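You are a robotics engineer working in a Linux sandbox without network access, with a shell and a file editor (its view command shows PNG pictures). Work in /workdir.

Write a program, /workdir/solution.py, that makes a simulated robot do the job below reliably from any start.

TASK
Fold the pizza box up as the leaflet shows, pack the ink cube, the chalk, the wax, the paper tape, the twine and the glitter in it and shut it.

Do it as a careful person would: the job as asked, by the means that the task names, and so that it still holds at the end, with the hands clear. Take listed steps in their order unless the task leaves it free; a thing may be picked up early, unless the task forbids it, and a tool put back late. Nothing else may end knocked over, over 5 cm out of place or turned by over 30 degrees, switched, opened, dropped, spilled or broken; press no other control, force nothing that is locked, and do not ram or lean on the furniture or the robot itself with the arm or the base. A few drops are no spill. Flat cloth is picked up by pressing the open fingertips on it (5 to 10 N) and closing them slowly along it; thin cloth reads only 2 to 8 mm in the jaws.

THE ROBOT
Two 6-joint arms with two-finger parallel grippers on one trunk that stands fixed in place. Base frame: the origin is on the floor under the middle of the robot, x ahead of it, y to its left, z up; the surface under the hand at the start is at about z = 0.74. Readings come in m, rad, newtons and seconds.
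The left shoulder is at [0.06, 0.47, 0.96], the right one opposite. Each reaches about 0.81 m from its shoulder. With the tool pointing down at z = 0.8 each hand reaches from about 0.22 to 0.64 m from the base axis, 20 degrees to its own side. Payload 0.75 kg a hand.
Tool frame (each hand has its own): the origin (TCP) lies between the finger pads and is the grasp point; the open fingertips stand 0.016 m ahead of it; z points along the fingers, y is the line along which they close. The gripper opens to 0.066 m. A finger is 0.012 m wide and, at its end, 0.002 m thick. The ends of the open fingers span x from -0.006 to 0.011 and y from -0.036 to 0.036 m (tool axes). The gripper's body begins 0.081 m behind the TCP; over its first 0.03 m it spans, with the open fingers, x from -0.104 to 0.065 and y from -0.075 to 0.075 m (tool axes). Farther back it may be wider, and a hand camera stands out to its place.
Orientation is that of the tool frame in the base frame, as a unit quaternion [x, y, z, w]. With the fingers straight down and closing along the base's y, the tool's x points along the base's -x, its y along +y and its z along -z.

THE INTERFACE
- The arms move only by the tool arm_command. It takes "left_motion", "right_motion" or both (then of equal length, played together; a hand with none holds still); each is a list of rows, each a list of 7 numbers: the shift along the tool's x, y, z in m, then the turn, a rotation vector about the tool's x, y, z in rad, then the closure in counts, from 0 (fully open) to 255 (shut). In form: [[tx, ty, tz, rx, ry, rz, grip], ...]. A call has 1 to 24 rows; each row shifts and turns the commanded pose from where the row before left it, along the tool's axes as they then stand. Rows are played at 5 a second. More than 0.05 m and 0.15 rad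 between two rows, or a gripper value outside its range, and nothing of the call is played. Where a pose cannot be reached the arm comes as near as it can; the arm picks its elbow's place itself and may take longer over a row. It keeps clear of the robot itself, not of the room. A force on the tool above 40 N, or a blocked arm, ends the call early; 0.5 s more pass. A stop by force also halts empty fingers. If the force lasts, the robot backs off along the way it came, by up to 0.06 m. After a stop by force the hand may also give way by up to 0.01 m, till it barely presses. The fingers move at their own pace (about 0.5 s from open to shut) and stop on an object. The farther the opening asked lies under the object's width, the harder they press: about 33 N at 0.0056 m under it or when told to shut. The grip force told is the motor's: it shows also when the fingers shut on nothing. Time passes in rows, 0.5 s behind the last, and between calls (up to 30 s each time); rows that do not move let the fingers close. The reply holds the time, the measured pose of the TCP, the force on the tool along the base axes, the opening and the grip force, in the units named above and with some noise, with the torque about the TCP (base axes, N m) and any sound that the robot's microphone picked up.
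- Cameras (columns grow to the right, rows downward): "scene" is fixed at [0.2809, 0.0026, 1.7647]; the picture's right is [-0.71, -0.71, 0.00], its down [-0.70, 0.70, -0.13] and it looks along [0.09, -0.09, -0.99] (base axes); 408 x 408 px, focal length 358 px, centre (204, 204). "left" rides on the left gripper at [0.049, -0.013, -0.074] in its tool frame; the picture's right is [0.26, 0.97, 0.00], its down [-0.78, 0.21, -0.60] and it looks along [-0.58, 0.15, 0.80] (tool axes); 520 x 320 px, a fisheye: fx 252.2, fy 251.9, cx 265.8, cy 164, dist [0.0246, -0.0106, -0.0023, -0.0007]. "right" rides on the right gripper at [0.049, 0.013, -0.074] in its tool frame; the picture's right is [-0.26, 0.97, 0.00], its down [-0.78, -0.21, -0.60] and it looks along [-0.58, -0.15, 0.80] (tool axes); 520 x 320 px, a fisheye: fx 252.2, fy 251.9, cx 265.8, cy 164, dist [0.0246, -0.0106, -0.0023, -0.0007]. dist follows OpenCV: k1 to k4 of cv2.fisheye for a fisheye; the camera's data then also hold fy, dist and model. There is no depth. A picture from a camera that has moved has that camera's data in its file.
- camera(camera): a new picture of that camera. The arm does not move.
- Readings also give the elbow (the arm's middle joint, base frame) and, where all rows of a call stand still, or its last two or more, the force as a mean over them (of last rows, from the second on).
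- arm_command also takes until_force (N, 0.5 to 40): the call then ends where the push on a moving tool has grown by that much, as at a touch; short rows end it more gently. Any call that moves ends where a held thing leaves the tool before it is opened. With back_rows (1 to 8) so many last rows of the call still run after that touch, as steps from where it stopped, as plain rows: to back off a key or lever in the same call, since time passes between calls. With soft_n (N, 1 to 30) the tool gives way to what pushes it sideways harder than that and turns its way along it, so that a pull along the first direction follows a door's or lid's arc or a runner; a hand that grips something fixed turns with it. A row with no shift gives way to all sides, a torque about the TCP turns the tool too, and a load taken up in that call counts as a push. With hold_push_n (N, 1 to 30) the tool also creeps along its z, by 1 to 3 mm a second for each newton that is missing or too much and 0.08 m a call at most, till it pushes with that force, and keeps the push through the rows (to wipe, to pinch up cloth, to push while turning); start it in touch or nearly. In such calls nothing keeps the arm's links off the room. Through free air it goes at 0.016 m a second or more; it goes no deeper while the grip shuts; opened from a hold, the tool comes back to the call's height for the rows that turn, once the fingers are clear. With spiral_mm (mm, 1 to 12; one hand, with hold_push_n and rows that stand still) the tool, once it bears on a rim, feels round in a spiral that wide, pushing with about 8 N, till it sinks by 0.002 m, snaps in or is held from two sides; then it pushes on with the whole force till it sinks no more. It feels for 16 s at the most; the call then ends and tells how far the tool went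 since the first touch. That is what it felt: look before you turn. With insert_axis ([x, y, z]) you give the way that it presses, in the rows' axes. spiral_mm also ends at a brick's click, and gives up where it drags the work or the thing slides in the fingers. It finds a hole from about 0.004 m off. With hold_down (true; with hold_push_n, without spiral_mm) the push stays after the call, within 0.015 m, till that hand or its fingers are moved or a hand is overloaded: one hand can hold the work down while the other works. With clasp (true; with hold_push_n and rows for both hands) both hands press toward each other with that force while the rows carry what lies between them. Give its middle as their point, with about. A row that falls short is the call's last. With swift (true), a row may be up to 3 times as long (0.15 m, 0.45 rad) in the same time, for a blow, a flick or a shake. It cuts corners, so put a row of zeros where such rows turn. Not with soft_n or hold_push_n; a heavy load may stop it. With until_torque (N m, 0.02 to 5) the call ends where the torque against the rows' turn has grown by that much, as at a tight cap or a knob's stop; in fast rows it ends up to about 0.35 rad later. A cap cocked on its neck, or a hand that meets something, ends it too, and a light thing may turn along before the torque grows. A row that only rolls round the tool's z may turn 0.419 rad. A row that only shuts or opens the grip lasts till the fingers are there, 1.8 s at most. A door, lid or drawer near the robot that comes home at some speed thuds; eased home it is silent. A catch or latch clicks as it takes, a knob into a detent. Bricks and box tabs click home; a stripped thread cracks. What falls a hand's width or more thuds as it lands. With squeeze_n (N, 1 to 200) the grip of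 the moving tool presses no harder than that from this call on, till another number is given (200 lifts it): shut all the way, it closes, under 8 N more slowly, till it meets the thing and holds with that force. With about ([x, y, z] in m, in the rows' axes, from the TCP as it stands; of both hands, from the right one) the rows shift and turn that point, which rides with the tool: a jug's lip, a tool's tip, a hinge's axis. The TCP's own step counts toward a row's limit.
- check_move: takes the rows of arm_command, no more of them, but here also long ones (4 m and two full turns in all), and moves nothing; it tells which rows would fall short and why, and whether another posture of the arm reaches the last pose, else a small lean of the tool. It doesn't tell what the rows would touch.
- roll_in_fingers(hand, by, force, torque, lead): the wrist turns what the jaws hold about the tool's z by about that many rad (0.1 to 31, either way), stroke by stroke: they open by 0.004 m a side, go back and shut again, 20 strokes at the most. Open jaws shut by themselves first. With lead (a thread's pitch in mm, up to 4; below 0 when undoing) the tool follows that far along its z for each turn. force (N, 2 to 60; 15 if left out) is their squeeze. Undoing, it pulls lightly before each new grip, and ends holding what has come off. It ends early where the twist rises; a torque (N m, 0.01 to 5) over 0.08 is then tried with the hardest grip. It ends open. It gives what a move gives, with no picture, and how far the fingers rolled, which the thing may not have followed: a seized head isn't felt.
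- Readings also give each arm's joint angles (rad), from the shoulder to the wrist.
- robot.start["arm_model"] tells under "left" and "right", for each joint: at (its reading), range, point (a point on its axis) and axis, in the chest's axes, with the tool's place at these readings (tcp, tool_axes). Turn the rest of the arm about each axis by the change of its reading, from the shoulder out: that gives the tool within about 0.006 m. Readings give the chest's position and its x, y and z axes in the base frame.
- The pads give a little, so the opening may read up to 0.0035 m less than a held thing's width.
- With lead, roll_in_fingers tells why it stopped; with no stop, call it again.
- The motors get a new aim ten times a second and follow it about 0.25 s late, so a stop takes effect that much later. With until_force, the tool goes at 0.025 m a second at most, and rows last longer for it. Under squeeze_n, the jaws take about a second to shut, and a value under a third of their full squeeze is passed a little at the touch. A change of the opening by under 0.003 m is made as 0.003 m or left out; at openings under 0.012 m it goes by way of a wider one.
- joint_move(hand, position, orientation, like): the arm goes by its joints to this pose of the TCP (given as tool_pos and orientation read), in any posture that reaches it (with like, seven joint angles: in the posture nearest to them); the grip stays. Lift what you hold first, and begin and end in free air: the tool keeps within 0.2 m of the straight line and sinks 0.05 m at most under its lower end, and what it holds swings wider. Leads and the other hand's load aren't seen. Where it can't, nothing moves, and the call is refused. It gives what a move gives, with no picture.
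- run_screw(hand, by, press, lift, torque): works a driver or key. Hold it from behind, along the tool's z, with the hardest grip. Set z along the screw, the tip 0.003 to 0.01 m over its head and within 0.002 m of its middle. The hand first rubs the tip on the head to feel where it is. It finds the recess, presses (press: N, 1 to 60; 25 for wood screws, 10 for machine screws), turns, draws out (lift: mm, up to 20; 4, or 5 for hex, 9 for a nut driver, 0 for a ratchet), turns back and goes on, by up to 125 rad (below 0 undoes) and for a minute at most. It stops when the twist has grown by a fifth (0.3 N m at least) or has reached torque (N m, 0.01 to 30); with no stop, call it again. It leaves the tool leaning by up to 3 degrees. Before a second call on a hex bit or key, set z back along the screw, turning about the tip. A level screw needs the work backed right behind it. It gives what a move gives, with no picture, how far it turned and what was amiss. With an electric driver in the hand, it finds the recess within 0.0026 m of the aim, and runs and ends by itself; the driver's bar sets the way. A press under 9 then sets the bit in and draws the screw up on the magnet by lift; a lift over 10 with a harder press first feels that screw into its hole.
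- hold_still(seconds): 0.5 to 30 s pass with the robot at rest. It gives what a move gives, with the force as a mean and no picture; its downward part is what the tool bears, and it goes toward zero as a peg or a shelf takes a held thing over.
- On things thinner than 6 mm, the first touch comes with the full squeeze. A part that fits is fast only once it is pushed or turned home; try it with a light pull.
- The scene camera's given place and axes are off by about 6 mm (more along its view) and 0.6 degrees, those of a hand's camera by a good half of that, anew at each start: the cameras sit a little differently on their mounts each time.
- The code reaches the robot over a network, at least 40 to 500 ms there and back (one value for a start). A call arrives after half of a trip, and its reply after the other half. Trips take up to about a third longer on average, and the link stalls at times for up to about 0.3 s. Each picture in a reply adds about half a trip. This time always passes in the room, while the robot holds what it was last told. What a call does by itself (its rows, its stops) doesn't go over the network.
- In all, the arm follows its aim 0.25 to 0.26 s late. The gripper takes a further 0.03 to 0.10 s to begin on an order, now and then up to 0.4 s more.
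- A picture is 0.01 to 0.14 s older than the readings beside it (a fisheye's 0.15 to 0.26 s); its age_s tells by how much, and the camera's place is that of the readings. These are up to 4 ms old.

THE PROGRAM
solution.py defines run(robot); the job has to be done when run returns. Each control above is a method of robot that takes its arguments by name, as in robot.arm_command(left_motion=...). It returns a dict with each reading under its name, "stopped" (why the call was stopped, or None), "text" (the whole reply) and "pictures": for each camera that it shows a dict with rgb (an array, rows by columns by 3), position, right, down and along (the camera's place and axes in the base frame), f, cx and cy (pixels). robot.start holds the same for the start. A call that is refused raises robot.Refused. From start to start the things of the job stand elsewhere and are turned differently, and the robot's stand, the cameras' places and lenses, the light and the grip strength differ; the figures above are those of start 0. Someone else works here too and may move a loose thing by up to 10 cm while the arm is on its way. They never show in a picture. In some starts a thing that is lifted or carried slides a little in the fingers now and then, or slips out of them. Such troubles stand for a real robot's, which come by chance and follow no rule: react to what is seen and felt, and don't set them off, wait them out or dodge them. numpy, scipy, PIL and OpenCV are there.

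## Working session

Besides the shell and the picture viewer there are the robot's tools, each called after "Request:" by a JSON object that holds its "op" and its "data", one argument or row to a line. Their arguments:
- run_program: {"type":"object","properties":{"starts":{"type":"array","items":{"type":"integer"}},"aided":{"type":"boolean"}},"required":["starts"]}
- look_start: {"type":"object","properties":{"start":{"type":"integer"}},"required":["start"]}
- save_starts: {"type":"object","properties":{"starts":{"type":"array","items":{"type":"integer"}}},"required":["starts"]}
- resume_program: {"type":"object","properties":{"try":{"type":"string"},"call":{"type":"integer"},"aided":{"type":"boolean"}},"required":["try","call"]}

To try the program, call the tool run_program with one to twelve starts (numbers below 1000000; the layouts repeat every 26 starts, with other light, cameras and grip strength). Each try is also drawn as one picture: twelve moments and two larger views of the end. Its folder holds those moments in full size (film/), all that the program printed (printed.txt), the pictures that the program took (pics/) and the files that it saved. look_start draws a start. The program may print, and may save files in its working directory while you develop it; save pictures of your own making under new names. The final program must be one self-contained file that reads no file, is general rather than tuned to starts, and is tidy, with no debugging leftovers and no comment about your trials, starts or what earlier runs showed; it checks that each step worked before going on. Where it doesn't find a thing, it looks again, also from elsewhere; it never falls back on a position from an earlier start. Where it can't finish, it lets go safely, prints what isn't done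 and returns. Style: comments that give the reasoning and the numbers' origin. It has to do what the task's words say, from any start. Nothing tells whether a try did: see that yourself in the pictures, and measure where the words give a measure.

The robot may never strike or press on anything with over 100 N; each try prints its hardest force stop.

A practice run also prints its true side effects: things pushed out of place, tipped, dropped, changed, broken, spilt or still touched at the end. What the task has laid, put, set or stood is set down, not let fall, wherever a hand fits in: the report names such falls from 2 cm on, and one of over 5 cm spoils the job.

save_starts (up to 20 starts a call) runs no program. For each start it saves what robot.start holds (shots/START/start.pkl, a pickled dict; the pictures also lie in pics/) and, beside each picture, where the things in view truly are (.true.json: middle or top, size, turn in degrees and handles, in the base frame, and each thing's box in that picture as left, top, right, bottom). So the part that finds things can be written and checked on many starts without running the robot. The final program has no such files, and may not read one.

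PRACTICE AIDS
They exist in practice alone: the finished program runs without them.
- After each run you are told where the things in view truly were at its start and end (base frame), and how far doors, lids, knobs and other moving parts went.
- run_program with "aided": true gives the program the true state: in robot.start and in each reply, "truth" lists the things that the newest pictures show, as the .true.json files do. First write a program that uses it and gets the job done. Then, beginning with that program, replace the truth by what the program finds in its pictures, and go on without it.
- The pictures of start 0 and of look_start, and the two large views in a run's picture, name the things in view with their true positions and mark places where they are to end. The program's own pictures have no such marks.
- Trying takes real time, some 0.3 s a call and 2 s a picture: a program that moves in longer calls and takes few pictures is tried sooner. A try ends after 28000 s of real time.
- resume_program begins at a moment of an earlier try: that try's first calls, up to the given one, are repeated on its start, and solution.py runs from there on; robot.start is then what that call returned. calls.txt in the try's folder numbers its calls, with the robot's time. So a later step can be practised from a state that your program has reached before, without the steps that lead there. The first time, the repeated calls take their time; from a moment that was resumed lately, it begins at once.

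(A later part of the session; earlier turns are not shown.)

```bash
cd /workdir; cat src/40_vision.py src/42_top.py src/45_estimate.py
```

```text
# ---------------------------------------------------------------- pictures

class View:
    """A camera's lens, place and axes (columns: right, down, along)."""

    def __init__(self, picture, position=None, axes=None):
        self.picture = picture
        self.position = np.array(picture["position"]) if position is None else position
        self.axes = np.array([picture[k] for k in ("right", "down", "along")]).T if axes is None else axes

    def project(self, points):
        c, d = self.picture, (points - self.position) @ self.axes
        x, y, z = d[..., 0], d[..., 1], d[..., 2]
        if c.get("model") != "fisheye":
            return np.stack([c["cx"] + c["f"] * x / z, c["cy"] + c["f"] * y / z], -1)
        r = np.hypot(x, y) + 1e-12
        t = np.arctan2(r, z)
        t2, k = np.minimum(t * t, 2.5), c["dist"]
        scale = t * (1 + t2 * (k[0] + t2 * (k[1] + t2 * (k[2] + t2 * k[3])))) / r
        return np.stack([c["cx"] + c["f"] * scale * x, c["cy"] + c["fy"] * scale * y], -1)

    def moved(self, x):
        """The view shifted by x[:3] and turned about itself by x[3:] (base axes)."""
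        return View(self.picture, self.position + x[:3], turn(x[3:]) @ self.axes)


def sample(image, uv):
    """The image between its pixels; 0 outside it."""
    uv = uv.astype(np.float32)
    if uv.ndim == 2:
        return sample(image, uv[:, None])[:, 0]
    return cv2.remap(image, uv[..., 0], uv[..., 1], cv2.INTER_LINEAR)


def disc(radius):
    return cv2.getStructuringElement(cv2.MORPH_ELLIPSE, (2 * radius + 1, 2 * radius + 1))


class Colours:
    """What the finders need of a picture. The table, which is most of what is light in it, sets what counts as grey."""

    def __init__(self, picture):
        rgb = cv2.GaussianBlur(picture["rgb"].astype(np.float32), (0, 0), 0.7) + 4
        self.light = rgb.mean(-1)
        white = np.percentile(self.light, 90)
        cast = rgb / rgb[..., 1:2]
        plain = (self.light > 0.5 * white) & (cast[..., 0] * cast[..., 2] < 1.25)
        self.rgb = rgb / (np.median(cast[plain], 0) if plain.any() else 1)
        red, green, blue = self.rgb.transpose(2, 0, 1)
        # Pink card has more red and blue than green; table and wood do not. The ratio holds in light and shade, the
        # difference keeps a blurred edge in its place.
        self.pink = np.log(red * blue / green ** 2)
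        self.chroma = red + blue - 2 * green
        self.warm = np.log(red / blue)
        # The robot is dark and has no colour; the flutes in a cut edge are so too, but narrower.
        robot = np.uint8((self.light < 0.4 * white) & (np.ptp(self.rgb, axis=-1) < 22))
        robot = cv2.morphologyEx(robot, cv2.MORPH_OPEN, disc(3))
        self.free = np.float32(1 - cv2.dilate(robot, disc(3), borderValue=1))


Edges = namedtuple("Edges", "points panels uv normal")


def expected_edges(view, box, colours, names=NAMES):
    """Rim points of these panels at which pink gives way to something else for two pixels or more, and which the robot
    does not hide: point of the blank, panel, pixel, and the normal that leads away from the pink."""
    pick = np.flatnonzero(np.isin(RIM_PANEL, [NAMES.index(name) for name in names]))
    places = box.place(RIM_POINTS[pick], RIM_PANEL[pick])
    seen = sample(colours.free, view.project(places)) > 0.9
    pick, places = pick[seen], places[seen]
    ways = box.place(RIM_POINTS[pick] + RIM_WAYS[pick] * MM, RIM_PANEL[pick]) - places
    rays = places - view.position
    across = np.cross(rays, ways)
    across *= np.linalg.norm(rays, axis=1)[:, None] / np.linalg.norm(across, axis=1)[:, None] / view.picture["f"]
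    across[box.shows_pink(view.position, rays + 0.3 * across)] *= -1
    for pixels in (-0.3, 0.3, -2, 2):
        keep = box.shows_pink(view.position, rays + pixels * across) == (pixels < 0)
        pick, rays, ways, across = pick[keep], rays[keep], ways[keep], across[keep]
    uv, ahead, aside = (view.project(view.position + rays + step) for step in (0, ways, across))
    normal = (ahead - uv)[:, ::-1] * [1, -1]
    normal *= (np.sign((normal * (aside - uv)).sum(1)) / np.linalg.norm(normal, axis=1))[:, None]
    return Edges(RIM_POINTS[pick], RIM_PANEL[pick], uv, normal)


def best_peak(score, slope, steps):
    """Per row, the step of the best-scored peak of the slope, refined by a parabola; and whether there is one."""
    score = score.copy()
    score[:, 1:-1] *= (slope[:, 1:-1] >= slope[:, :-2]) & (slope[:, 1:-1] >= slope[:, 2:])
    score[:, [0, -1]] = 0
    rows, j = np.arange(len(score)), np.clip(score.argmax(1), 1, len(steps) - 2)
    a, b, c = slope[rows, j - 1], slope[rows, j], slope[rows, j + 1]
    return steps[j] + 0.5 * np.clip(0.5 * (a - c) / (a - 2 * b + c - 1e-6), -1, 1), score[rows, j] > 0


def card_edges(colours, edges, reach):
    """How far along each normal, within so many pixels, pink gives way to something that is not the robot."""
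    if not len(edges.uv):
        return np.zeros(0), np.zeros(0, bool)
    steps = np.arange(-reach - 2.5, reach + 2.51, 0.5)
    line = edges.uv[:, None] + steps[None, :, None] * edges.normal[:, None]
    chroma, pink, free = (sample(m, line) for m in (colours.chroma, colours.pink, colours.free))
    slope = chroma[:, 3:-7] - chroma[:, 7:-3]
    beyond = np.minimum(pink[:, 8:-2], pink[:, 10:])
    good = (pink[:, :-10] > 0.22) & (beyond < 0.55 * pink[:, :-10]) & (slope > 6) & (free[:, 5:-5] > 0.9)
    return best_peak(good * slope / (1 + (steps[5:-5] / reach) ** 2), slope, steps[5:-5])


def _finger_rim():
    """Points and directions on the outline of the open fingers' last 2 cm as their camera sees it (tool frame)."""
    a, b = np.array([8.7, 33, 16]), np.array([-1.7, 33, 16])
    points, ways = [], []
    for p, q, count in ((a + [2.35, 13.9, -20], a, 8), (a, b, 6), (b, b + [-6.95, 1.83, -20], 8)):
        for s in np.linspace(0.18, 0.82, count):
            points += [(p + (q - p) * s) * MM * [1, side, 1] for side in (1, -1)]
            ways += [unit(q - p) * [side, 1, side] for side in (1, -1)]
    return np.array(points), np.array(ways)


FINGER_POINTS, FINGER_WAYS = _finger_rim()


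def finger_edges(colours, view, reach):
    """Where the dark fingers end in a view that is given in the tool frame: pixel, normal, found."""
    uv = view.project(FINGER_POINTS)
    way = view.project(FINGER_POINTS + FINGER_WAYS * MM) - uv
    normal = np.c_[-way[:, 1], way[:, 0]] / np.linalg.norm(way, axis=1)[:, None]
    steps = np.arange(-reach - 2, reach + 2.01, 0.5)
    light = sample(colours.light, uv[:, None] + steps[None, :, None] * normal[:, None])
    slope = light[:, 6:-2] - light[:, 2:-6]
    shift, found = best_peak(slope * (slope > 15) * (light[:, :-8] < 80), slope, steps[4:-4])
    return uv + shift[:, None] * normal, normal, found


def mount(side):
    """Place and axes of a hand's camera in the tool frame, as the robot's description gives them."""
    along = unit([-0.5765, side * 0.1523, 0.8028])
    down = unit(np.cross(along, [side * 0.2554, 0.9668, 0.0]))
    return np.array([48.5, -side * 12.8, -74.0]) * MM, np.array([np.cross(down, along), down, along]).T


# ---------------------------------------------------------------- the table from above

BOARD = np.array([0.24, 0.085, 0.008])   # the two boards that the things lie on, as measured in pictures


class Chart:
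    """A picture redrawn as the map of a level plane: columns along x, rows along y, one every `step` metres."""

    def __init__(self, view, z=TABLE_Z, low=(0.12, -0.62), high=(0.92, 0.62), step=0.003):
        self.view, self.z, self.low, self.step = view, z, np.array(low), step
        x, y = (np.arange(a, b, step) for a, b in zip(low, high))
        self.points = np.stack(np.broadcast_arrays(x, y[:, None], z), -1)
        self.uv = view.project(self.points)

    def of(self, image):
        return sample(image, self.uv)

    def cells(self, points):
        """Where points at any height show on the map."""
        eye = self.view.position
        on_plane = eye + (points - eye) * (eye[2] - self.z) / (eye[2] - points[..., 2:])
        return (on_plane[..., :2] - self.low) / self.step

    def mask(self, outlines):
        mask = np.zeros(self.uv.shape[:2], np.uint8)
        for outline in outlines:
            cv2.fillPoly(mask, [np.int32(np.round(self.cells(outline) * 8))], 1, shift=3)
        return mask

    def match(self, evidence, outlines, pivot, turns_tried):
        """The move (x, y, degrees about the pivot) that best lays a shape on evidence between 1 (for it) and -1
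        (against it), with nothing for it in a margin around; the score of that move, and that of none."""
        best, still = (-np.inf, None), 0.0
        for degrees in turns_tried:
            mask = self.mask([(outline - pivot) @ about(UP, degrees).T + pivot for outline in outlines])
            wider = cv2.dilate(mask, disc(4))
            x, y, width, height = cv2.boundingRect(wider)
            kernel = np.float32(2.0 * mask - wider)[y:y + height, x:x + width] / wider.sum()
            scores = cv2.filter2D(evidence, -1, kernel, borderType=cv2.BORDER_CONSTANT)
            here = np.array([x + width // 2, y + height // 2])
            _, score, _, there = cv2.minMaxLoc(scores)
            best = max(best, (score, [*(there - here) * self.step, degrees]), key=lambda pair: pair[0])
            still = scores[here[1], here[0]] if degrees == 0 else still
        return np.array(best[1]), best[0], still


def box_outlines(box):
    return [box.on(name, RINGS[name]) for name in NAMES]


def find_box(view, colours, box, turns_tried):
    """The move that lays the box best on what is pink in the scene picture, its score, and that of no move."""
    chart = Chart(view)
    return chart.match(chart.of(np.clip((colours.pink - 0.17) / 0.1, -1, 1) * colours.free),
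                       box_outlines(box), box.origin, turns_tried)


def rectangle(length, width):
    return np.array([(-1, -1, 0), (1, -1, 0), (1, 1, 0), (-1, 1, 0)]) * [length / 2, width / 2, 0]


def find_boards(view, colours):
    """The corners of the two boards' tops. Wood is warmer than the table, and not pink."""
    chart, middle = Chart(view, TABLE_Z + BOARD[2]), np.array([0.45, 0, TABLE_Z + BOARD[2]])
    wood = np.where(colours.pink > 0.17, -1, np.clip((colours.warm - 0.13) / 0.06, -1, 1)) * colours.free
    evidence, boards = chart.of(np.float32(wood)), []
    evidence[chart.points[..., 0] > 0.72] = -1
    for _ in range(2):
        move, score, _ = chart.match(evidence, [middle + rectangle(*BOARD[:2])], middle, np.arange(-90, 90, 2))
        if score > 0.45:
            boards.append(middle + [*move[:2], 0] + rectangle(*BOARD[:2]) @ about(UP, move[2]).T)
            evidence[chart.mask(boards) > 0] = -1
    return boards


def find_leaflet(view, colours, known):
    """The ends of the leaflet's foot. It is as white as the table, but full of thin dark lines, most of them level."""
    chart = Chart(view)
    lines = cv2.morphologyEx(colours.light, cv2.MORPH_BLACKHAT, disc(2)) / colours.light
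    unknown = (cv2.dilate(chart.mask(known), disc(3)) == 0) & (chart.points[..., 0] > 0.5)
    ink = unknown & (chart.of(lines * colours.free) > 0.06)
    parts = cv2.connectedComponents(cv2.dilate(np.uint8(ink), disc(6)))[1]
    sheet = unknown & (parts == np.bincount(parts[ink], minlength=1).argmax())
    strokes, drawings = chart.points[sheet & ink], chart.points[sheet & (chart.of(colours.pink * colours.free) > 0.25)]
    if len(strokes) < 500 or len(drawings) < 100:
        return None
    skew = max(range(-30, 31), key=lambda a: (np.bincount(np.int32(strokes @ toward(a) / 0.004)) ** 2).sum())
    back, along = toward(skew), toward(skew + 90)
    foot = np.percentile(drawings @ back, 0.3) - 0.022       # the lowest drawing shows this far beyond the foot
    return [foot * back + end * along + TABLE_Z * UP for end in np.percentile(strokes @ along, [0, 100])]


# Length, width (0 for a round thing) and height in mm; the colour of the top as log(red / green) and
# log(blue / green), and how far in from the rim it reaches (mm). All as measured in pictures.
Thing = namedtuple("Thing", "name length width height tint band")
THINGS = [Thing("ink cube", 32, 32, 19, (-0.19, 0.44), 3), Thing("chalk", 36, 24, 18, (0.0, -0.62), 3),
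          Thing("wax", 36, 24, 18, (1.0, 0.08), 3), Thing("paper tape", 35, 0, 18, (-0.57, -0.31), 3),
          Thing("twine", 34, 0, 19, (0.08, -0.14), 10), Thing("glitter", 34, 0, 19, (0.18, -0.71), 3)]
WOOD, PINK = np.array([0.09, -0.15]), np.array([0.3, 0.08])
Sighting = namedtuple("Sighting", "score foot yaw")      # foot: the middle of the thing's underside


def top_rim(thing):
    """Points around a thing's top and the outward normals there, from its middle and with its length along x."""
    if not thing.width:
        normals = np.array([toward(a) for a in range(0, 360, 15)])
        return normals * thing.length / 2 * MM, normals
    normals = np.repeat([toward(a) for a in range(0, 360, 90)], 6, 0)
    points = normals + np.cross(UP, normals) * np.tile(np.linspace(-0.8, 0.8, 6), 4)[:, None]
    return points * [thing.length / 2 * MM, thing.width / 2 * MM, 0], normals


def find_thing(view, colours, thing, near, radius):
    """The best sighting of a thing that stands as high as `near` and within `radius` of it. It scores by the share of
    the rim that has the thing's colour inside and an edge on it; only the edge tells the twine from its board."""
    tint, own = np.log(colours.rgb[..., ::2] / colours.rgb[..., 1:2]), np.array(thing.tint)
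    pixel = np.linalg.norm(near - view.position) / view.picture["f"]
    # Shade deepens a colour; blur thins it with the label's white or the board's wood, the more so from afar.
    weakest = np.interp(pixel, [1 * MM, 2.5 * MM], [0.6, 0.35])
    shades = [own * s + WOOD * (1 - s) * w for s in np.geomspace(weakest, 1.5, 10) for w in ((0, 0.7) if s < 1 else (0,))]
    off = np.min([np.abs(tint - shade).max(-1) / (0.03 + 0.1 * np.linalg.norm(shade)) for shade in shades], 0)
    alike = np.float32(np.clip(2 - off, 0, 1) * (np.abs(tint - PINK).max(-1) > 0.08))
    logs, top = np.float32(np.log(colours.rgb)), thing.height * MM * UP

    def scores(feet, yaw, gap):
        points, normals = (part @ about(UP, yaw).T for part in top_rim(thing))
        rims = feet[:, None] + points
        inside = np.minimum(*(sample(alike, view.project(rims + top - normals * mm * MM)) for mm in (2.5, thing.band)))
        upper, lower = (np.abs(sample(logs, view.project(rim + gap * normals))
                               - sample(logs, view.project(rim - gap * normals))).max(-1) for rim in (rims + top, rims))
        edge = np.maximum(upper, lower * (((view.position - rims) * normals).sum(-1) > 0))
        return (inside * edge / (edge + 0.05)).mean(1)

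    def best(feet, yaws, gap):
        table = np.array([scores(feet, yaw, max(gap, pixel)) for yaw in yaws])
        i, j = np.unravel_index(table.argmax(), table.shape)
        return Sighting(table[i, j], feet[j], yaws[i])

    chart = Chart(view, near[2] + top[2], near[:2] - radius, near[:2] + radius)
    yaws = np.arange(0, 180, 15) if thing.width else [0]
    patch = cv2.blur(chart.of(alike), (11, 11)) - 0.7 * cv2.blur(chart.of(alike), (21, 21))
    likely = np.argsort(-patch, axis=None)[:6000 // len(yaws)]
    found = best(chart.points.reshape(-1, 3)[likely] - top, yaws, 2 * MM)
    for step in (1.5, 0.5):
        around = np.array([(x, y, 0) for x, y in product(range(-2, 3), repeat=2)]) * step * MM
        found = best(found.foot + around, found.yaw + 3 * step * np.arange(-2, 3) if thing.width else [0], 1.2 * MM)
    return found


# ---------------------------------------------------------------- the estimate

class Estimate:
    """One Gaussian belief about all that is not known exactly: each arm's joint offsets, each camera's error, the
    pose of the box and its crease angles. Every picture refines all of it by the edges of the card."""

    JOINT = {"left": slice(0, 6), "right": slice(6, 12)}
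    CAMERA = {"left": slice(12, 18), "right": slice(18, 24), "scene": slice(24, 30)}
    POSE = slice(30, 33)                 # x, y, yaw
    ANGLES = slice(33, 33 + len(CREASES))

    def __init__(self, arms):
        self.arms = arms
        self.mean = np.zeros(self.ANGLES.stop)
        self.mean[self.POSE] = 0.35, 0, 0
        # The spreads of joints and cameras follow the robot's description.
        joints, hand_camera = [0.015] * 3 + [0.04] * 3, [0.0035] * 3 + [0.005] * 3
        self.cov = np.diag(np.array(2 * joints + 2 * hand_camera + [0.008] * 3 + [0.011] * 3
                                    + [0.1, 0.1, 0.5] + [0.005] * len(CREASES)) ** 2)

    def box(self, mean=None):
        mean = self.mean if mean is None else mean
        x, y, yaw = mean[self.POSE]
        return Box(np.array([x, y, TABLE_Z + CARD / 2]), turn(UP * yaw), dict(zip(CREASES, np.degrees(mean[self.ANGLES]))))

    def expect(self, angles, spread):
        """Forget the angles of some creases and believe these, give or take so many degrees."""
        for crease, degrees in angles.items():
            i = self.ANGLES.start + CREASES.index(crease)
            self.mean[i] = np.radians(degrees)
            self.cov[i, :] = self.cov[:, i] = 0
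            self.cov[i, i] = np.radians(spread) ** 2

    def loosen(self, shift, yaw, move=(0, 0, 0)):
        """The box has made this move, give or take so much (m, degrees)."""
        self.mean[self.POSE] += [*move[:2], np.radians(move[2])]
        self.cov[self.POSE, self.POSE] += np.diag([shift, shift, np.radians(yaw)]) ** 2

    def unsettle(self, creases, degrees):
        """These creases may have turned by about so much."""
        for crease in creases:
            i = self.ANGLES.start + CREASES.index(crease)
            self.cov[i, i] += np.radians(degrees) ** 2

    def drift(self, arm):
        """The joints' offsets change a little with the posture."""
        part = self.JOINT[arm.name]
        self.cov[part, part] += np.eye(6) * 0.001 ** 2

    def view(self, camera, picture, mean=None, q=None):
        """The camera as it truly lay; for a hand's camera q are the joint readings (else found from the picture)."""
        mean = self.mean if mean is None else mean
        error = mean[self.CAMERA[camera]]
        if camera == "scene":
            return View(picture).moved(error)
        arm = self.arms[camera]
        q = self.joints_at(camera, picture) if q is None else q
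        position, axes = mount(arm.side)
        p, R, _, _ = arm.chain.links(q + mean[self.JOINT[camera]], position + error[:3])
        return View(picture, p, R @ turn(error[3:]) @ axes)

    def joints_at(self, camera, picture):
        arm, given = self.arms[camera], View(picture)
        position, axes = mount(arm.side)
        tool = Rotation.from_matrix(given.axes @ axes.T).as_matrix()
        return arm.chain.solve(given.position + tool @ (TIP - position), tool)[0]

    def believe(self, mean, cov):
        self.mean, self.cov = mean, cov
        for name, arm in self.arms.items():
            arm.offset = mean[self.JOINT[name]].copy()

    def see_fingers(self, camera, picture, colours):
        """Refine a hand camera's place on its mount by where it shows the wide open fingers."""
        part, mean = self.CAMERA[camera], self.mean.copy()
        position, axes = mount(self.arms[camera].side)

        def view(error):
            return View(picture, position + error[:3], turn(error[3:]) @ axes)

        def residual(error):
            return ((view(error).project(FINGER_POINTS) - target) * normal).sum(1)[found]

        for reach in (24, 14, 8, 5, 3):
            target, normal, found = finger_edges(colours, view(mean[part]), reach)
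            for _ in range(3):
                r = residual(mean[part])
                J = np.zeros((len(r), len(mean)))
                J[:, part] = np.transpose([residual(mean[part] + 1e-5 * e) - r for e in np.eye(6)]) / 1e-5
                mean, cov = gauss_newton(self.mean, self.cov, mean, r, J, max(0.6, reach / 5))
        if (np.abs(r) < 1).sum() > 0.6 * len(found):
            self.believe(mean, cov)

    def fit(self, camera, picture, colours, reach, names=NAMES):
        """The belief that best fits the edges of these panels in a picture, searched for within so many pixels at
        first: mean, covariance, the view, and the share of the expected edge points that were found."""
        size = len(self.mean)
        q = None if camera == "scene" else self.joints_at(camera, picture)
        # Six more unknowns hold for this picture alone: play in the joints moves the camera a little.
        play = np.repeat([0.0005, 0.002], 3) * (0.2 if camera == "scene" else 1.0)
        prior, prior_cov = np.r_[self.mean, np.zeros(6)], np.diag(np.r_[np.zeros(size), play ** 2])
        prior_cov[:size, :size] = self.cov
        mean, cov, nudges = prior, prior_cov, np.eye(size + 6) * 1e-5
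        of_view = np.r_[self.CAMERA[camera], self.JOINT.get(camera, slice(0, 0)), size:size + 6]

        def view(m):
            return self.view(camera, picture, m, q).moved(m[size:])

        def residual(seen_from, places):
            return ((seen_from.project(places) - target) * normal).sum(1)

        for reach in np.round(np.geomspace(reach, 2.5, int(np.log(reach) * 2.2))):
            edges = expected_edges(view(mean), self.box(mean), colours, names)
            shift, found = card_edges(colours, edges, reach)
            if found.sum() < 12:
                return self.mean, self.cov, view(prior), 0.0
            points, panels, uv, normal = (part[found] for part in edges)
            target = uv + shift[found, None] * normal
            seen_from, places = view(mean), self.box(mean).place(points, panels)
            r, J = residual(seen_from, places), np.zeros((len(points), size + 6))
            for i in of_view:
                J[:, i] = (residual(view(mean + nudges[i]), places) - r) / 1e-5
            for i in range(self.POSE.start, size):
                J[:, i] = (residual(seen_from, self.box(mean + nudges[i]).place(points, panels)) - r) / 1e-5
            for _ in range(3):
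                mean, cov = gauss_newton(prior, prior_cov, mean, r, J, max(0.6, reach / 5))
                r = residual(view(mean), self.box(mean).place(points, panels))
        return mean[:size], cov[:size, :size], view(mean), (np.abs(r) < 1.5).sum() / len(found)


def gauss_newton(prior, prior_cov, mean, residual, J, noise):
    """One step toward the best fit. Far residuals count little; neighbours on an edge count as a third each."""
    weight = 1 / (1 + (residual / noise) ** 2) / noise ** 2 / 3
    information = np.linalg.inv(prior_cov)
    cov = np.linalg.inv(information + J.T @ (J * weight[:, None]))
    return mean - cov @ (J.T @ (weight * residual) + information @ (mean - prior)), (cov + cov.T) / 2


def edge_score(view, box, colours, names):
    """The edge points of these panels that are found where the box would show them, less a third of the rest."""
    _, found = card_edges(colours, expected_edges(view, box, colours, names), 3)
    return found.sum() - (~found).sum() / 3


def states(ranges):
    """All combinations of the angles that some creases may have."""
    return [dict(zip(ranges, angles)) for angles in product(*ranges.values())]
```

```bash
cd /workdir; for s in 0 1 3 6 7; do echo "--- $s"; awk '/== .*raise the front/{f=1} /== .*roll the front/{f=0} f' runs/077_start$s/log.txt | grep -v "^      " | cut -c1-200 | sed 's/s+=[0-9/-]* //; s/s-=[0-9/-]* //; s/be+=[0-9/-]* //; s/be-=[0-9/-]* *//' | head -16; done; ls runs | tail -8
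```

```text
--- 0
== [154] t=392 cpu=34 raise the front wall
[155] slide [352. -10.  -3.] by [ 30.  30. -32.]
[160] look l  True 1.00 err [-4.8 -1.8  0.3] fe+=86/86 fe-=85/85 0.3s
[166] look l  True 0.99 err [-4.  -3.   0.3] fe+=86/86 fe-=85/85 0.3s
[166] plan front left 1.31 st=0 sw=0 flip=1 up= end=88 [386.  18. -35.] [array([46., -0.,  5.])] 16.1s
[169] look r  True 0.78 err [-3.8 -2.4  0.3] fe-=85/85 0.2s
[174] look l  True 0.87 err [-3.8 -2.2  0.3] fe+=86/86 fe-=85/85 0.2s
[184] lifted 28 front=4 fe+=86 fe-=85 
[185] look l  True 0.87 err [-3.7 -2.1  0.2] front=4/3 top=1/2 fe+=86/86 fe-=85/85 0.2s
[195] look l ['front', 'top', 'inner'] True 0.74 err [-3.3 -2.5  0.1] front=48/48 top=23/24 inner=5/2 fe+=86/86 0.8s
--- 1
== [174] t=480 cpu=44 raise the front wall
[175] slide [372. -11.  10.] by [ 45. 105.  -8.]
[180] look l  True 0.99 err [ 2.8  2.2 -0.3] fe+=85/85 fe-=87/86 0.2s
[186] look l  True 1.00 err [2.7 2.8 0.1] fe+=85/85 0.2s
[186] plan front right 0.96 st=-15 sw=-30 flip=1 up= end=88 [419.  94.   2.] [array([6., 5., 4.])] 15.9s
[188] look l  True 0.83 err [ 2.5  2.8 -0. ] fe+=85/85 fe-=87/86 0.2s
[194] look r  True 0.73 err [ 0.5  3.4 -0.1] fe+=85/85 fe-=87/86 0.2s
[204] lifted 28 front=5 top=7 fe+=85 fe-=87
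[205] look r  True 0.95 err [1.  3.1 0.2] front=5/6 top=7/3 fe+=85/85 fe-=87/86 0.2s
[215] look r ['front', 'top', 'inner'] True 0.92 err [0.9 3.8 0.5] front=50/50 top=12/8 inner=0/4 fe+=85/85 1.0s
PRINT raise the front wall: not as it should be yet
[215] WITHDRAW 
[224] survey [424.  88.   2.] 0.92 [ 2.7  1.1 -0.6] boards 2 leaflet [[777.0, -151.0], [685.0, 371.0]] ink c:0.83/2 chalk:0.75/5 wax:0.59/142 paper:0.76/2 twine:0.82/3 glitt:0.79/2 5.3s
[226] look l ['front', 'top', 'inner'] True 0.83 err [ 2.9  0.8 -0.6] front=50/43 top=12/27 fe+=85/85 fe-=87/85 1.1s
--- 3
== [167] t=428 cpu=37 raise the front wall
[168] slide [359. -29.   3.] by [ 30.  30. -40.]
[172] look l  True 0.98 err [-2.8  0.4  0.3] fe+=85/85 fe-=85/85 0.3s
[178] look l  True 0.94 err [-2.9 -0.3  0.5] fe+=85/85 fe-=85/85 0.3s
[178] plan front left 1.30 st=0 sw=0 flip=1 up= end=88 [391.  -0. -36.] [array([46., -0.,  5.])] 17.0s
[181] look r  True 0.84 err [-2.4  0.   0.5] fe-=85/85 0.2s
[186] look l  True 0.80 err [-3.1 -0.9 -0.5] fe+=85/85 fe-=85/85 0.2s
[196] lifted 30 fe+=85 fe-=85 
[197] look l  True 0.78 err [-4.  -2.7 -0.1] fe+=85/85 fe-=85/85 0.2s
[207] look l ['front', 'top', 'inner'] True 0.62 err [-2.2 -0.1 -0.5] front=0/-2 top=12/15 fe+=85/85 0.9s
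PRINT raise the front wall: not as it should be yet
[207] WITHDRAW 
[215] survey [396.   6. -36.] 0.98 [-2.3  0.9 -0.3] boards 2 leaflet [[636.0, -238.0], [720.0, 240.0]] ink c:0.70/2 chalk:0.74/4 wax:0.61/4 paper:0.59/3 twine:0.79/2 glitt:0.74/7 5.2s
[217] look l ['front', 'top', 'inner'] True 0.86 err [-2.2  0.4 -0.3] top=12/12 fe+=85/85 fe-=85/84 1.1s
[217] plan front left 1.32 st=0 sw=0 flip=1 up= end=88 [396.   5. -36.] [array([46., -0.,  5.])] 1.3s
[220] look r  True 0.84 err [-2.2  0.5 -0.3] fe-=85/85 0.2s
--- 6
== [185] t=437 cpu=46 raise the front wall
[186] plan front left 1.47 st=0 sw=15 flip=-1 up= end=88 [382. -44.   5.] [array([46.,  0.,  6.])] 7.1s
[191] look r  True 0.66 err [ 4.8  0.  -0.2] fe-=84/84 0.2s
[197] look l  True 0.91 err [ 3.6 -2.4 -0.3] fe-=84/84 0.2s
[206] lifted 28 top=21 fe-=84 
[207] look l  True 0.79 err [ 3.7 -3.2  0.1] top=21/2 fe-=84/84 0.2s
[217] look l ['front', 'top', 'inner'] True 0.88 err [ 3.  -4.3  0.1] front=50/48 top=25/28 0.9s
--- 7
== [205] t=507 cpu=55 raise the front wall
[206] plan front left 1.02 st=15 sw=15 flip=1 up= end=88 [369. -85.  -4.] [array([ 6., -5.,  4.])] 1.7s
[210] look r  True 0.84 err [-7.1  6.5  0.5] fe+=85/86 fe-=84/84 0.2s
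[216] look l  True 0.80 err [-7.1  6.9  0.5] fe+=85/86 fe-=84/85 0.2s
   !! call 217 left hand out of reach, approached as far as the arm can: row 6 (row 6: the arm would meet the robot's body; short by 0.007 m and 0.017 rad)
   !! call 229 left hand out of reach, approached as far as the arm can: row 4 (row 4: the arm would meet the robot's body; short by 0.015 m and 0.017 rad)
[230] lifted 28 fe+=85 fe-=84
[231] look l  True 0.74 err [-7.2  6.2  0.4] fe+=85/86 fe-=84/85 0.2s
   !! call 232 left hand out of reach, approached as far as the arm can: row 1 (row 1: the arm would meet the robot's body; short by 0.014 m and 0.017 rad)
   !! call 233 left hand out of reach, approached as far as the arm can: row 7 (row 7: the arm would meet the robot's body; short by 0.013 m and 0.017 rad)
   !! call 235 left hand out of reach, approached as far as the arm can: row 2 (row 2: the arm would meet the robot's body; short by 0.01 m and 0.017 rad)
[241] look l ['front', 'top', 'inner'] True 0.70 err [-7.5  7.3  1.2] fe+=85/86 fe-=84/85 0.8s
PRINT raise the front wall: not as it should be yet
[241] WITHDRAW 
[251] watch: MOVED [377. -93.  -3.] [-8.1  6.4  0.6]
[252] survey [377. -93.  -3.] 0.99 [-8.1  6.4  0.6] boards 2 leaflet [[623.0, -350.0], [715.0, 121.0]] ink c:0.79/16 chalk:0.79/15 wax:0.70/15 paper:0.58/7 twine:0.78/7 glitt:0.79/8 5.4s
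077_start3
077_start4
077_start6
077_start7
078_start0
079_start0
080_start7
081_start6
```

```bash
cd /workdir; ls runs/077_start7 | head -30 | tr '\n' ' '; ls runs/077_start7/film; grep -n "\[2[6-9]\]\|\[3[0-9]\]\|\[4[0-9]\]\|\[5[0-9]\]" runs/080_start7/log.txt | cut -c1-210 | head -50
```

```text
at0000.pkl at0026.pkl at0077.pkl at0116.pkl at0135.pkl at0162.pkl at0179.pkl at0205.pkl at0283.pkl calls.txt cam0003.pkl cam0004.pkl cam0006.pkl cam0008.pkl cam0011.pkl cam0013.pkl cam0016.pkl cam0018.pkl cam0021.pkl cam0023.pkl cam0025.pkl cam0026.pkl cam0028.pkl cam0032.pkl cam0033.pkl cam0047.pkl cam0058.pkl cam0059.pkl cam0061.pkl cam0064.pkl 00_0s.png
01_52s.png
02_121s.png
03_171s.png
04_307s.png
05_421s.png
06_536s.png
07_621s.png
08_788s.png
09_881s.png
10_1007s.png
11_1037s.png
1:[26] plan side+ left 0.86 st=0 sw=15 flip=1 up= end=147 [307. -60.  37.] [array([-20., -28.,   4.])] 0.9s
2:      [27] travel r [-41. -63.  49.] lag [ 1. -0. -0.] F [-5. -4.  4.] o 0 |  [-4.9  5.9  0.2]
3:[28] look r  True 0.67 err [-5.2  3.4  0.4]  0.2s
4:      [29] hold r [-19. -28.   4.] lag [ 1.  0. -1.] F [-6. -5. 11.] o 0 |  [-5.2  2.4  0.4]
5:      [30] hold r [-19. -28.   3.] lag [ 0.  0. -0.] F [-1. -4. 27.] o 0 |  [-6.2  2.4  0.4]
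6:      [31] travel l [-7. 98. 43.] lag [-2.  1. -1.] F [-5.  9.  3.] o 66 |  [-6.2  2.4  0.4]
7:[33] look l  True 0.95 err [-7.   3.4  0.4]  0.2s
8:      [34] catch_edge l [-5. 92.  6.] lag [ 0. -1.  0.] F [-12.  18.  -4.] o 66 r [-19. -28.   3.] lag [ 0.  0. -0.] F [10. -9. 17.] o 0 |  [-7.   3.4  0.4]
9:      [35] lift_edge l [-5. 92.  8.] lag [ 0. -1. -1.] F [-6.  7. -6.] o 66 r [-19. -28.   3.] lag [ 0.  0. -0.] F [ 10. -10.  18.] o 0 | s+=3 [-7.   3.4  0.4]
10:      [36] lift_edge l [-4. 92.  8.] lag [ 1. -0. -3.] F [-10.  13.  -8.] o 66 r [-19. -28.   3.] lag [ 0.  0. -0.] F [  8. -10.  18.] o 0 | s+=3 [-7.   3.4  0.4]
11:      [37] lift_edge l [-4. 92.  9.] lag [ 1. -0. -5.] F [ -8.   8. -11.] o 66 r [-19. -28.   3.] lag [ 0.  0. -0.] F [ 10. -10.  18.] o 0 | s+=5 [-7.   3.4  0.4]
12:      [38] lift_edge l [-4. 91. 11.] lag [ 1.  0. -6.] F [ -8.   9. -10.] o 66 r [-19. -28.   3.] lag [ 0.  0. -0.] F [  7. -12.  19.] o 0 | s+=8 [-7.   3.4  0.4]
13:      [39] lift_edge l [-4. 91. 13.] lag [ 1.  1. -7.] F [ -7.   7. -11.] o 66 r [-19. -28.   3.] lag [ 0.  0. -0.] F [  7. -13.  19.] o 0 | s+=10 [-7.   3.4  0.4]
14:      [40] lift_edge l [-4. 91. 15.] lag [ 1.  2. -7.] F [-11.  12. -10.] o 66 r [-19. -28.   3.] lag [ 0.  0. -0.] F [  6. -12.  19.] o 0 | s+=13 [-7.   3.4  0.4]
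15:      [41] lift_edge l [-4. 91. 15.] lag [ 1.  3. -9.] F [ -8.   8. -11.] o 66 r [-19. -28.   3.] lag [ 0.  0. -0.] F [  8. -10.  20.] o 0 | s+=14 [-7.   3.4  0.4]
16:      [42] lift_edge l [-4. 90. 18.] lag [ 1.  3. -9.] F [ -9.  10. -10.] o 66 r [-19. -28.   3.] lag [ 0.  0. -0.] F [  6. -10.  19.] o 0 | s+=18 [-7.   3.4  0.4]
17:      [43] lift_edge l [-4. 89. 22.] lag [ 1.  3. -7.] F [-10.  13.  -8.] o 66 r [-19. -28.   3.] lag [ 0.  0. -0.] F [  6. -11.  19.] o 0 | s+=24 [-7.   3.4  0.4]
18:      [44] lift_edge l [-6. 96. 13.] lag [-1. -0.  0.] F [  6. -11.  -7.] o 66 r [-19. -28.   3.] lag [ 0.  0. -0.] F [-1.  1. 18.] o 0 | s+=7 [-7.   3.4  0.4]
19:      [45] lift_edge l [-6. 98. 44.] lag [-1.  1. -1.] F [-1.  0. -6.] o 66 | s+=7 [-7.   3.4  0.4]
20:[45] lifted 25 s+=7
21:[46] look l  True 0.91 err [-7.6  3.7  0.1] s+=7/10 0.2s
22:      [47] bend_flap l [-7. 97. 27.] lag [-2. -0. -1.] F [ 1. -1.  3.] o 66 r [-19. -28.   3.] lag [ 0.  0. -0.] F [ 0.  1. 18.] o 0 | s+=7 [-7.6  3.7  0.1]
23:      [48] bend_flap l [-8. 97.  9.] lag [-3.  0. -1.] F [ 1. -2.  5.] o 66 r [-19. -28.   3.] lag [ 0.  0. -0.] F [ 1.  2. 19.] o 0 | s+=7 [-7.6  3.7  0.1]
24:      [49] bend_flap l [-6. 92.  6.] lag [-1.  0.  1.] F [-9. 13.  5.] o 66 r [-19. -28.   3.] lag [ 0.  0. -0.] F [ 1. -1. 16.] o 0 | s+=7 [-7.6  3.7  0.1]
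25:      [50] bend_flap l [-6. 92.  6.] lag [-1.  1.  1.] F [-17.  22.   6.] o 66 r [-19. -28.   3.] lag [ 0.  0. -0.] F [ 9. -9. 20.] o 0 | s+=7 [-7.6  3.7  0.1]
26:      [51] bend_flap l [-6. 91.  7.] lag [-1.  2. -2.] F [-10.  14.  -7.] o 66 r [-19. -28.   3.] lag [ 0.  0. -0.] F [  6. -10.  21.] o 0 | s+=9 [-7.6  4.7  0.1]
27:      [52] bend_flap l [-6. 91.  9.] lag [-1.  4. -6.] F [-9. 12. -8.] o 66 r [-19. -28.   3.] lag [ 0.  0. -0.] F [ 5. -9. 21.] o 0 | s+=12 [-7.6  4.7  0.1]
28:      [53] bend_flap l [-6. 89. 16.] lag [-1.  5. -4.] F [-7. 10. -6.] o 66 r [-19. -28.   3.] lag [ 0.  0. -0.] F [ 4. -7. 21.] o 0 | s+=23 [-7.6  4.7  0.1]
29:      [54] bend_flap l [-6. 90. 21.] lag [-1.  6. -3.] F [-4.  6. -4.] o 58 r [-19. -29.   3.] lag [ 0. -0. -0.] F [ 4. -5. 18.] o 0 | s+=32 [-7.6  4.7  0.1]
30:      [55] bend_flap l [-6. 81. 34.] lag [-1. -2.  6.] F [-4.  6. -1.] o 41 r [-19. -29.   3.] lag [-0. -1. -0.] F [ 5. -6. 20.] o 0 | s+=65 fe+=-8 [-8.6  5.7  0.1]
31:      [56] bend_flap l [-6. 81. 36.] lag [-1. -1.  5.] F [-8.  8. -6.] o 26 r [-19. -29.   3.] lag [-0. -1. -0.] F [ 3. -4. 20.] o 0 | s+=78 fe+=-20 [-8.6  5.7  0.1]
32:      [57] bend_flap l [-7. 75. 33.] lag [-2.  2.  2.] F [-13.  22.  10.] o 27 r [-19. -29.   3.] lag [-0. -1. -0.] F [-0. -5. 17.] o 0 | s+=84 fe+=-25 [-8.6  5.7  0.1]
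33:      [58] bend_flap l [-7. 73. 30.] lag [-2.  6. -0.] F [-14.  25.  13.] o 28 r [-19. -30.   3.] lag [-0. -1. -0.] F [ 4. -4. 20.] o 0 | s+=88 fe+=-28 [-8.6  5.7  0.1]
34:      [59] bend_flap l [-8. 72. 25.] lag [-3. 11. -2.] F [-18.  30.  17.] o 29 r [-19. -30.   3.] lag [-0. -2. -0.] F [-0. -5. 20.] o 0 | s+=89 fe+=-29 [-8.6  5.7  1.1]
```

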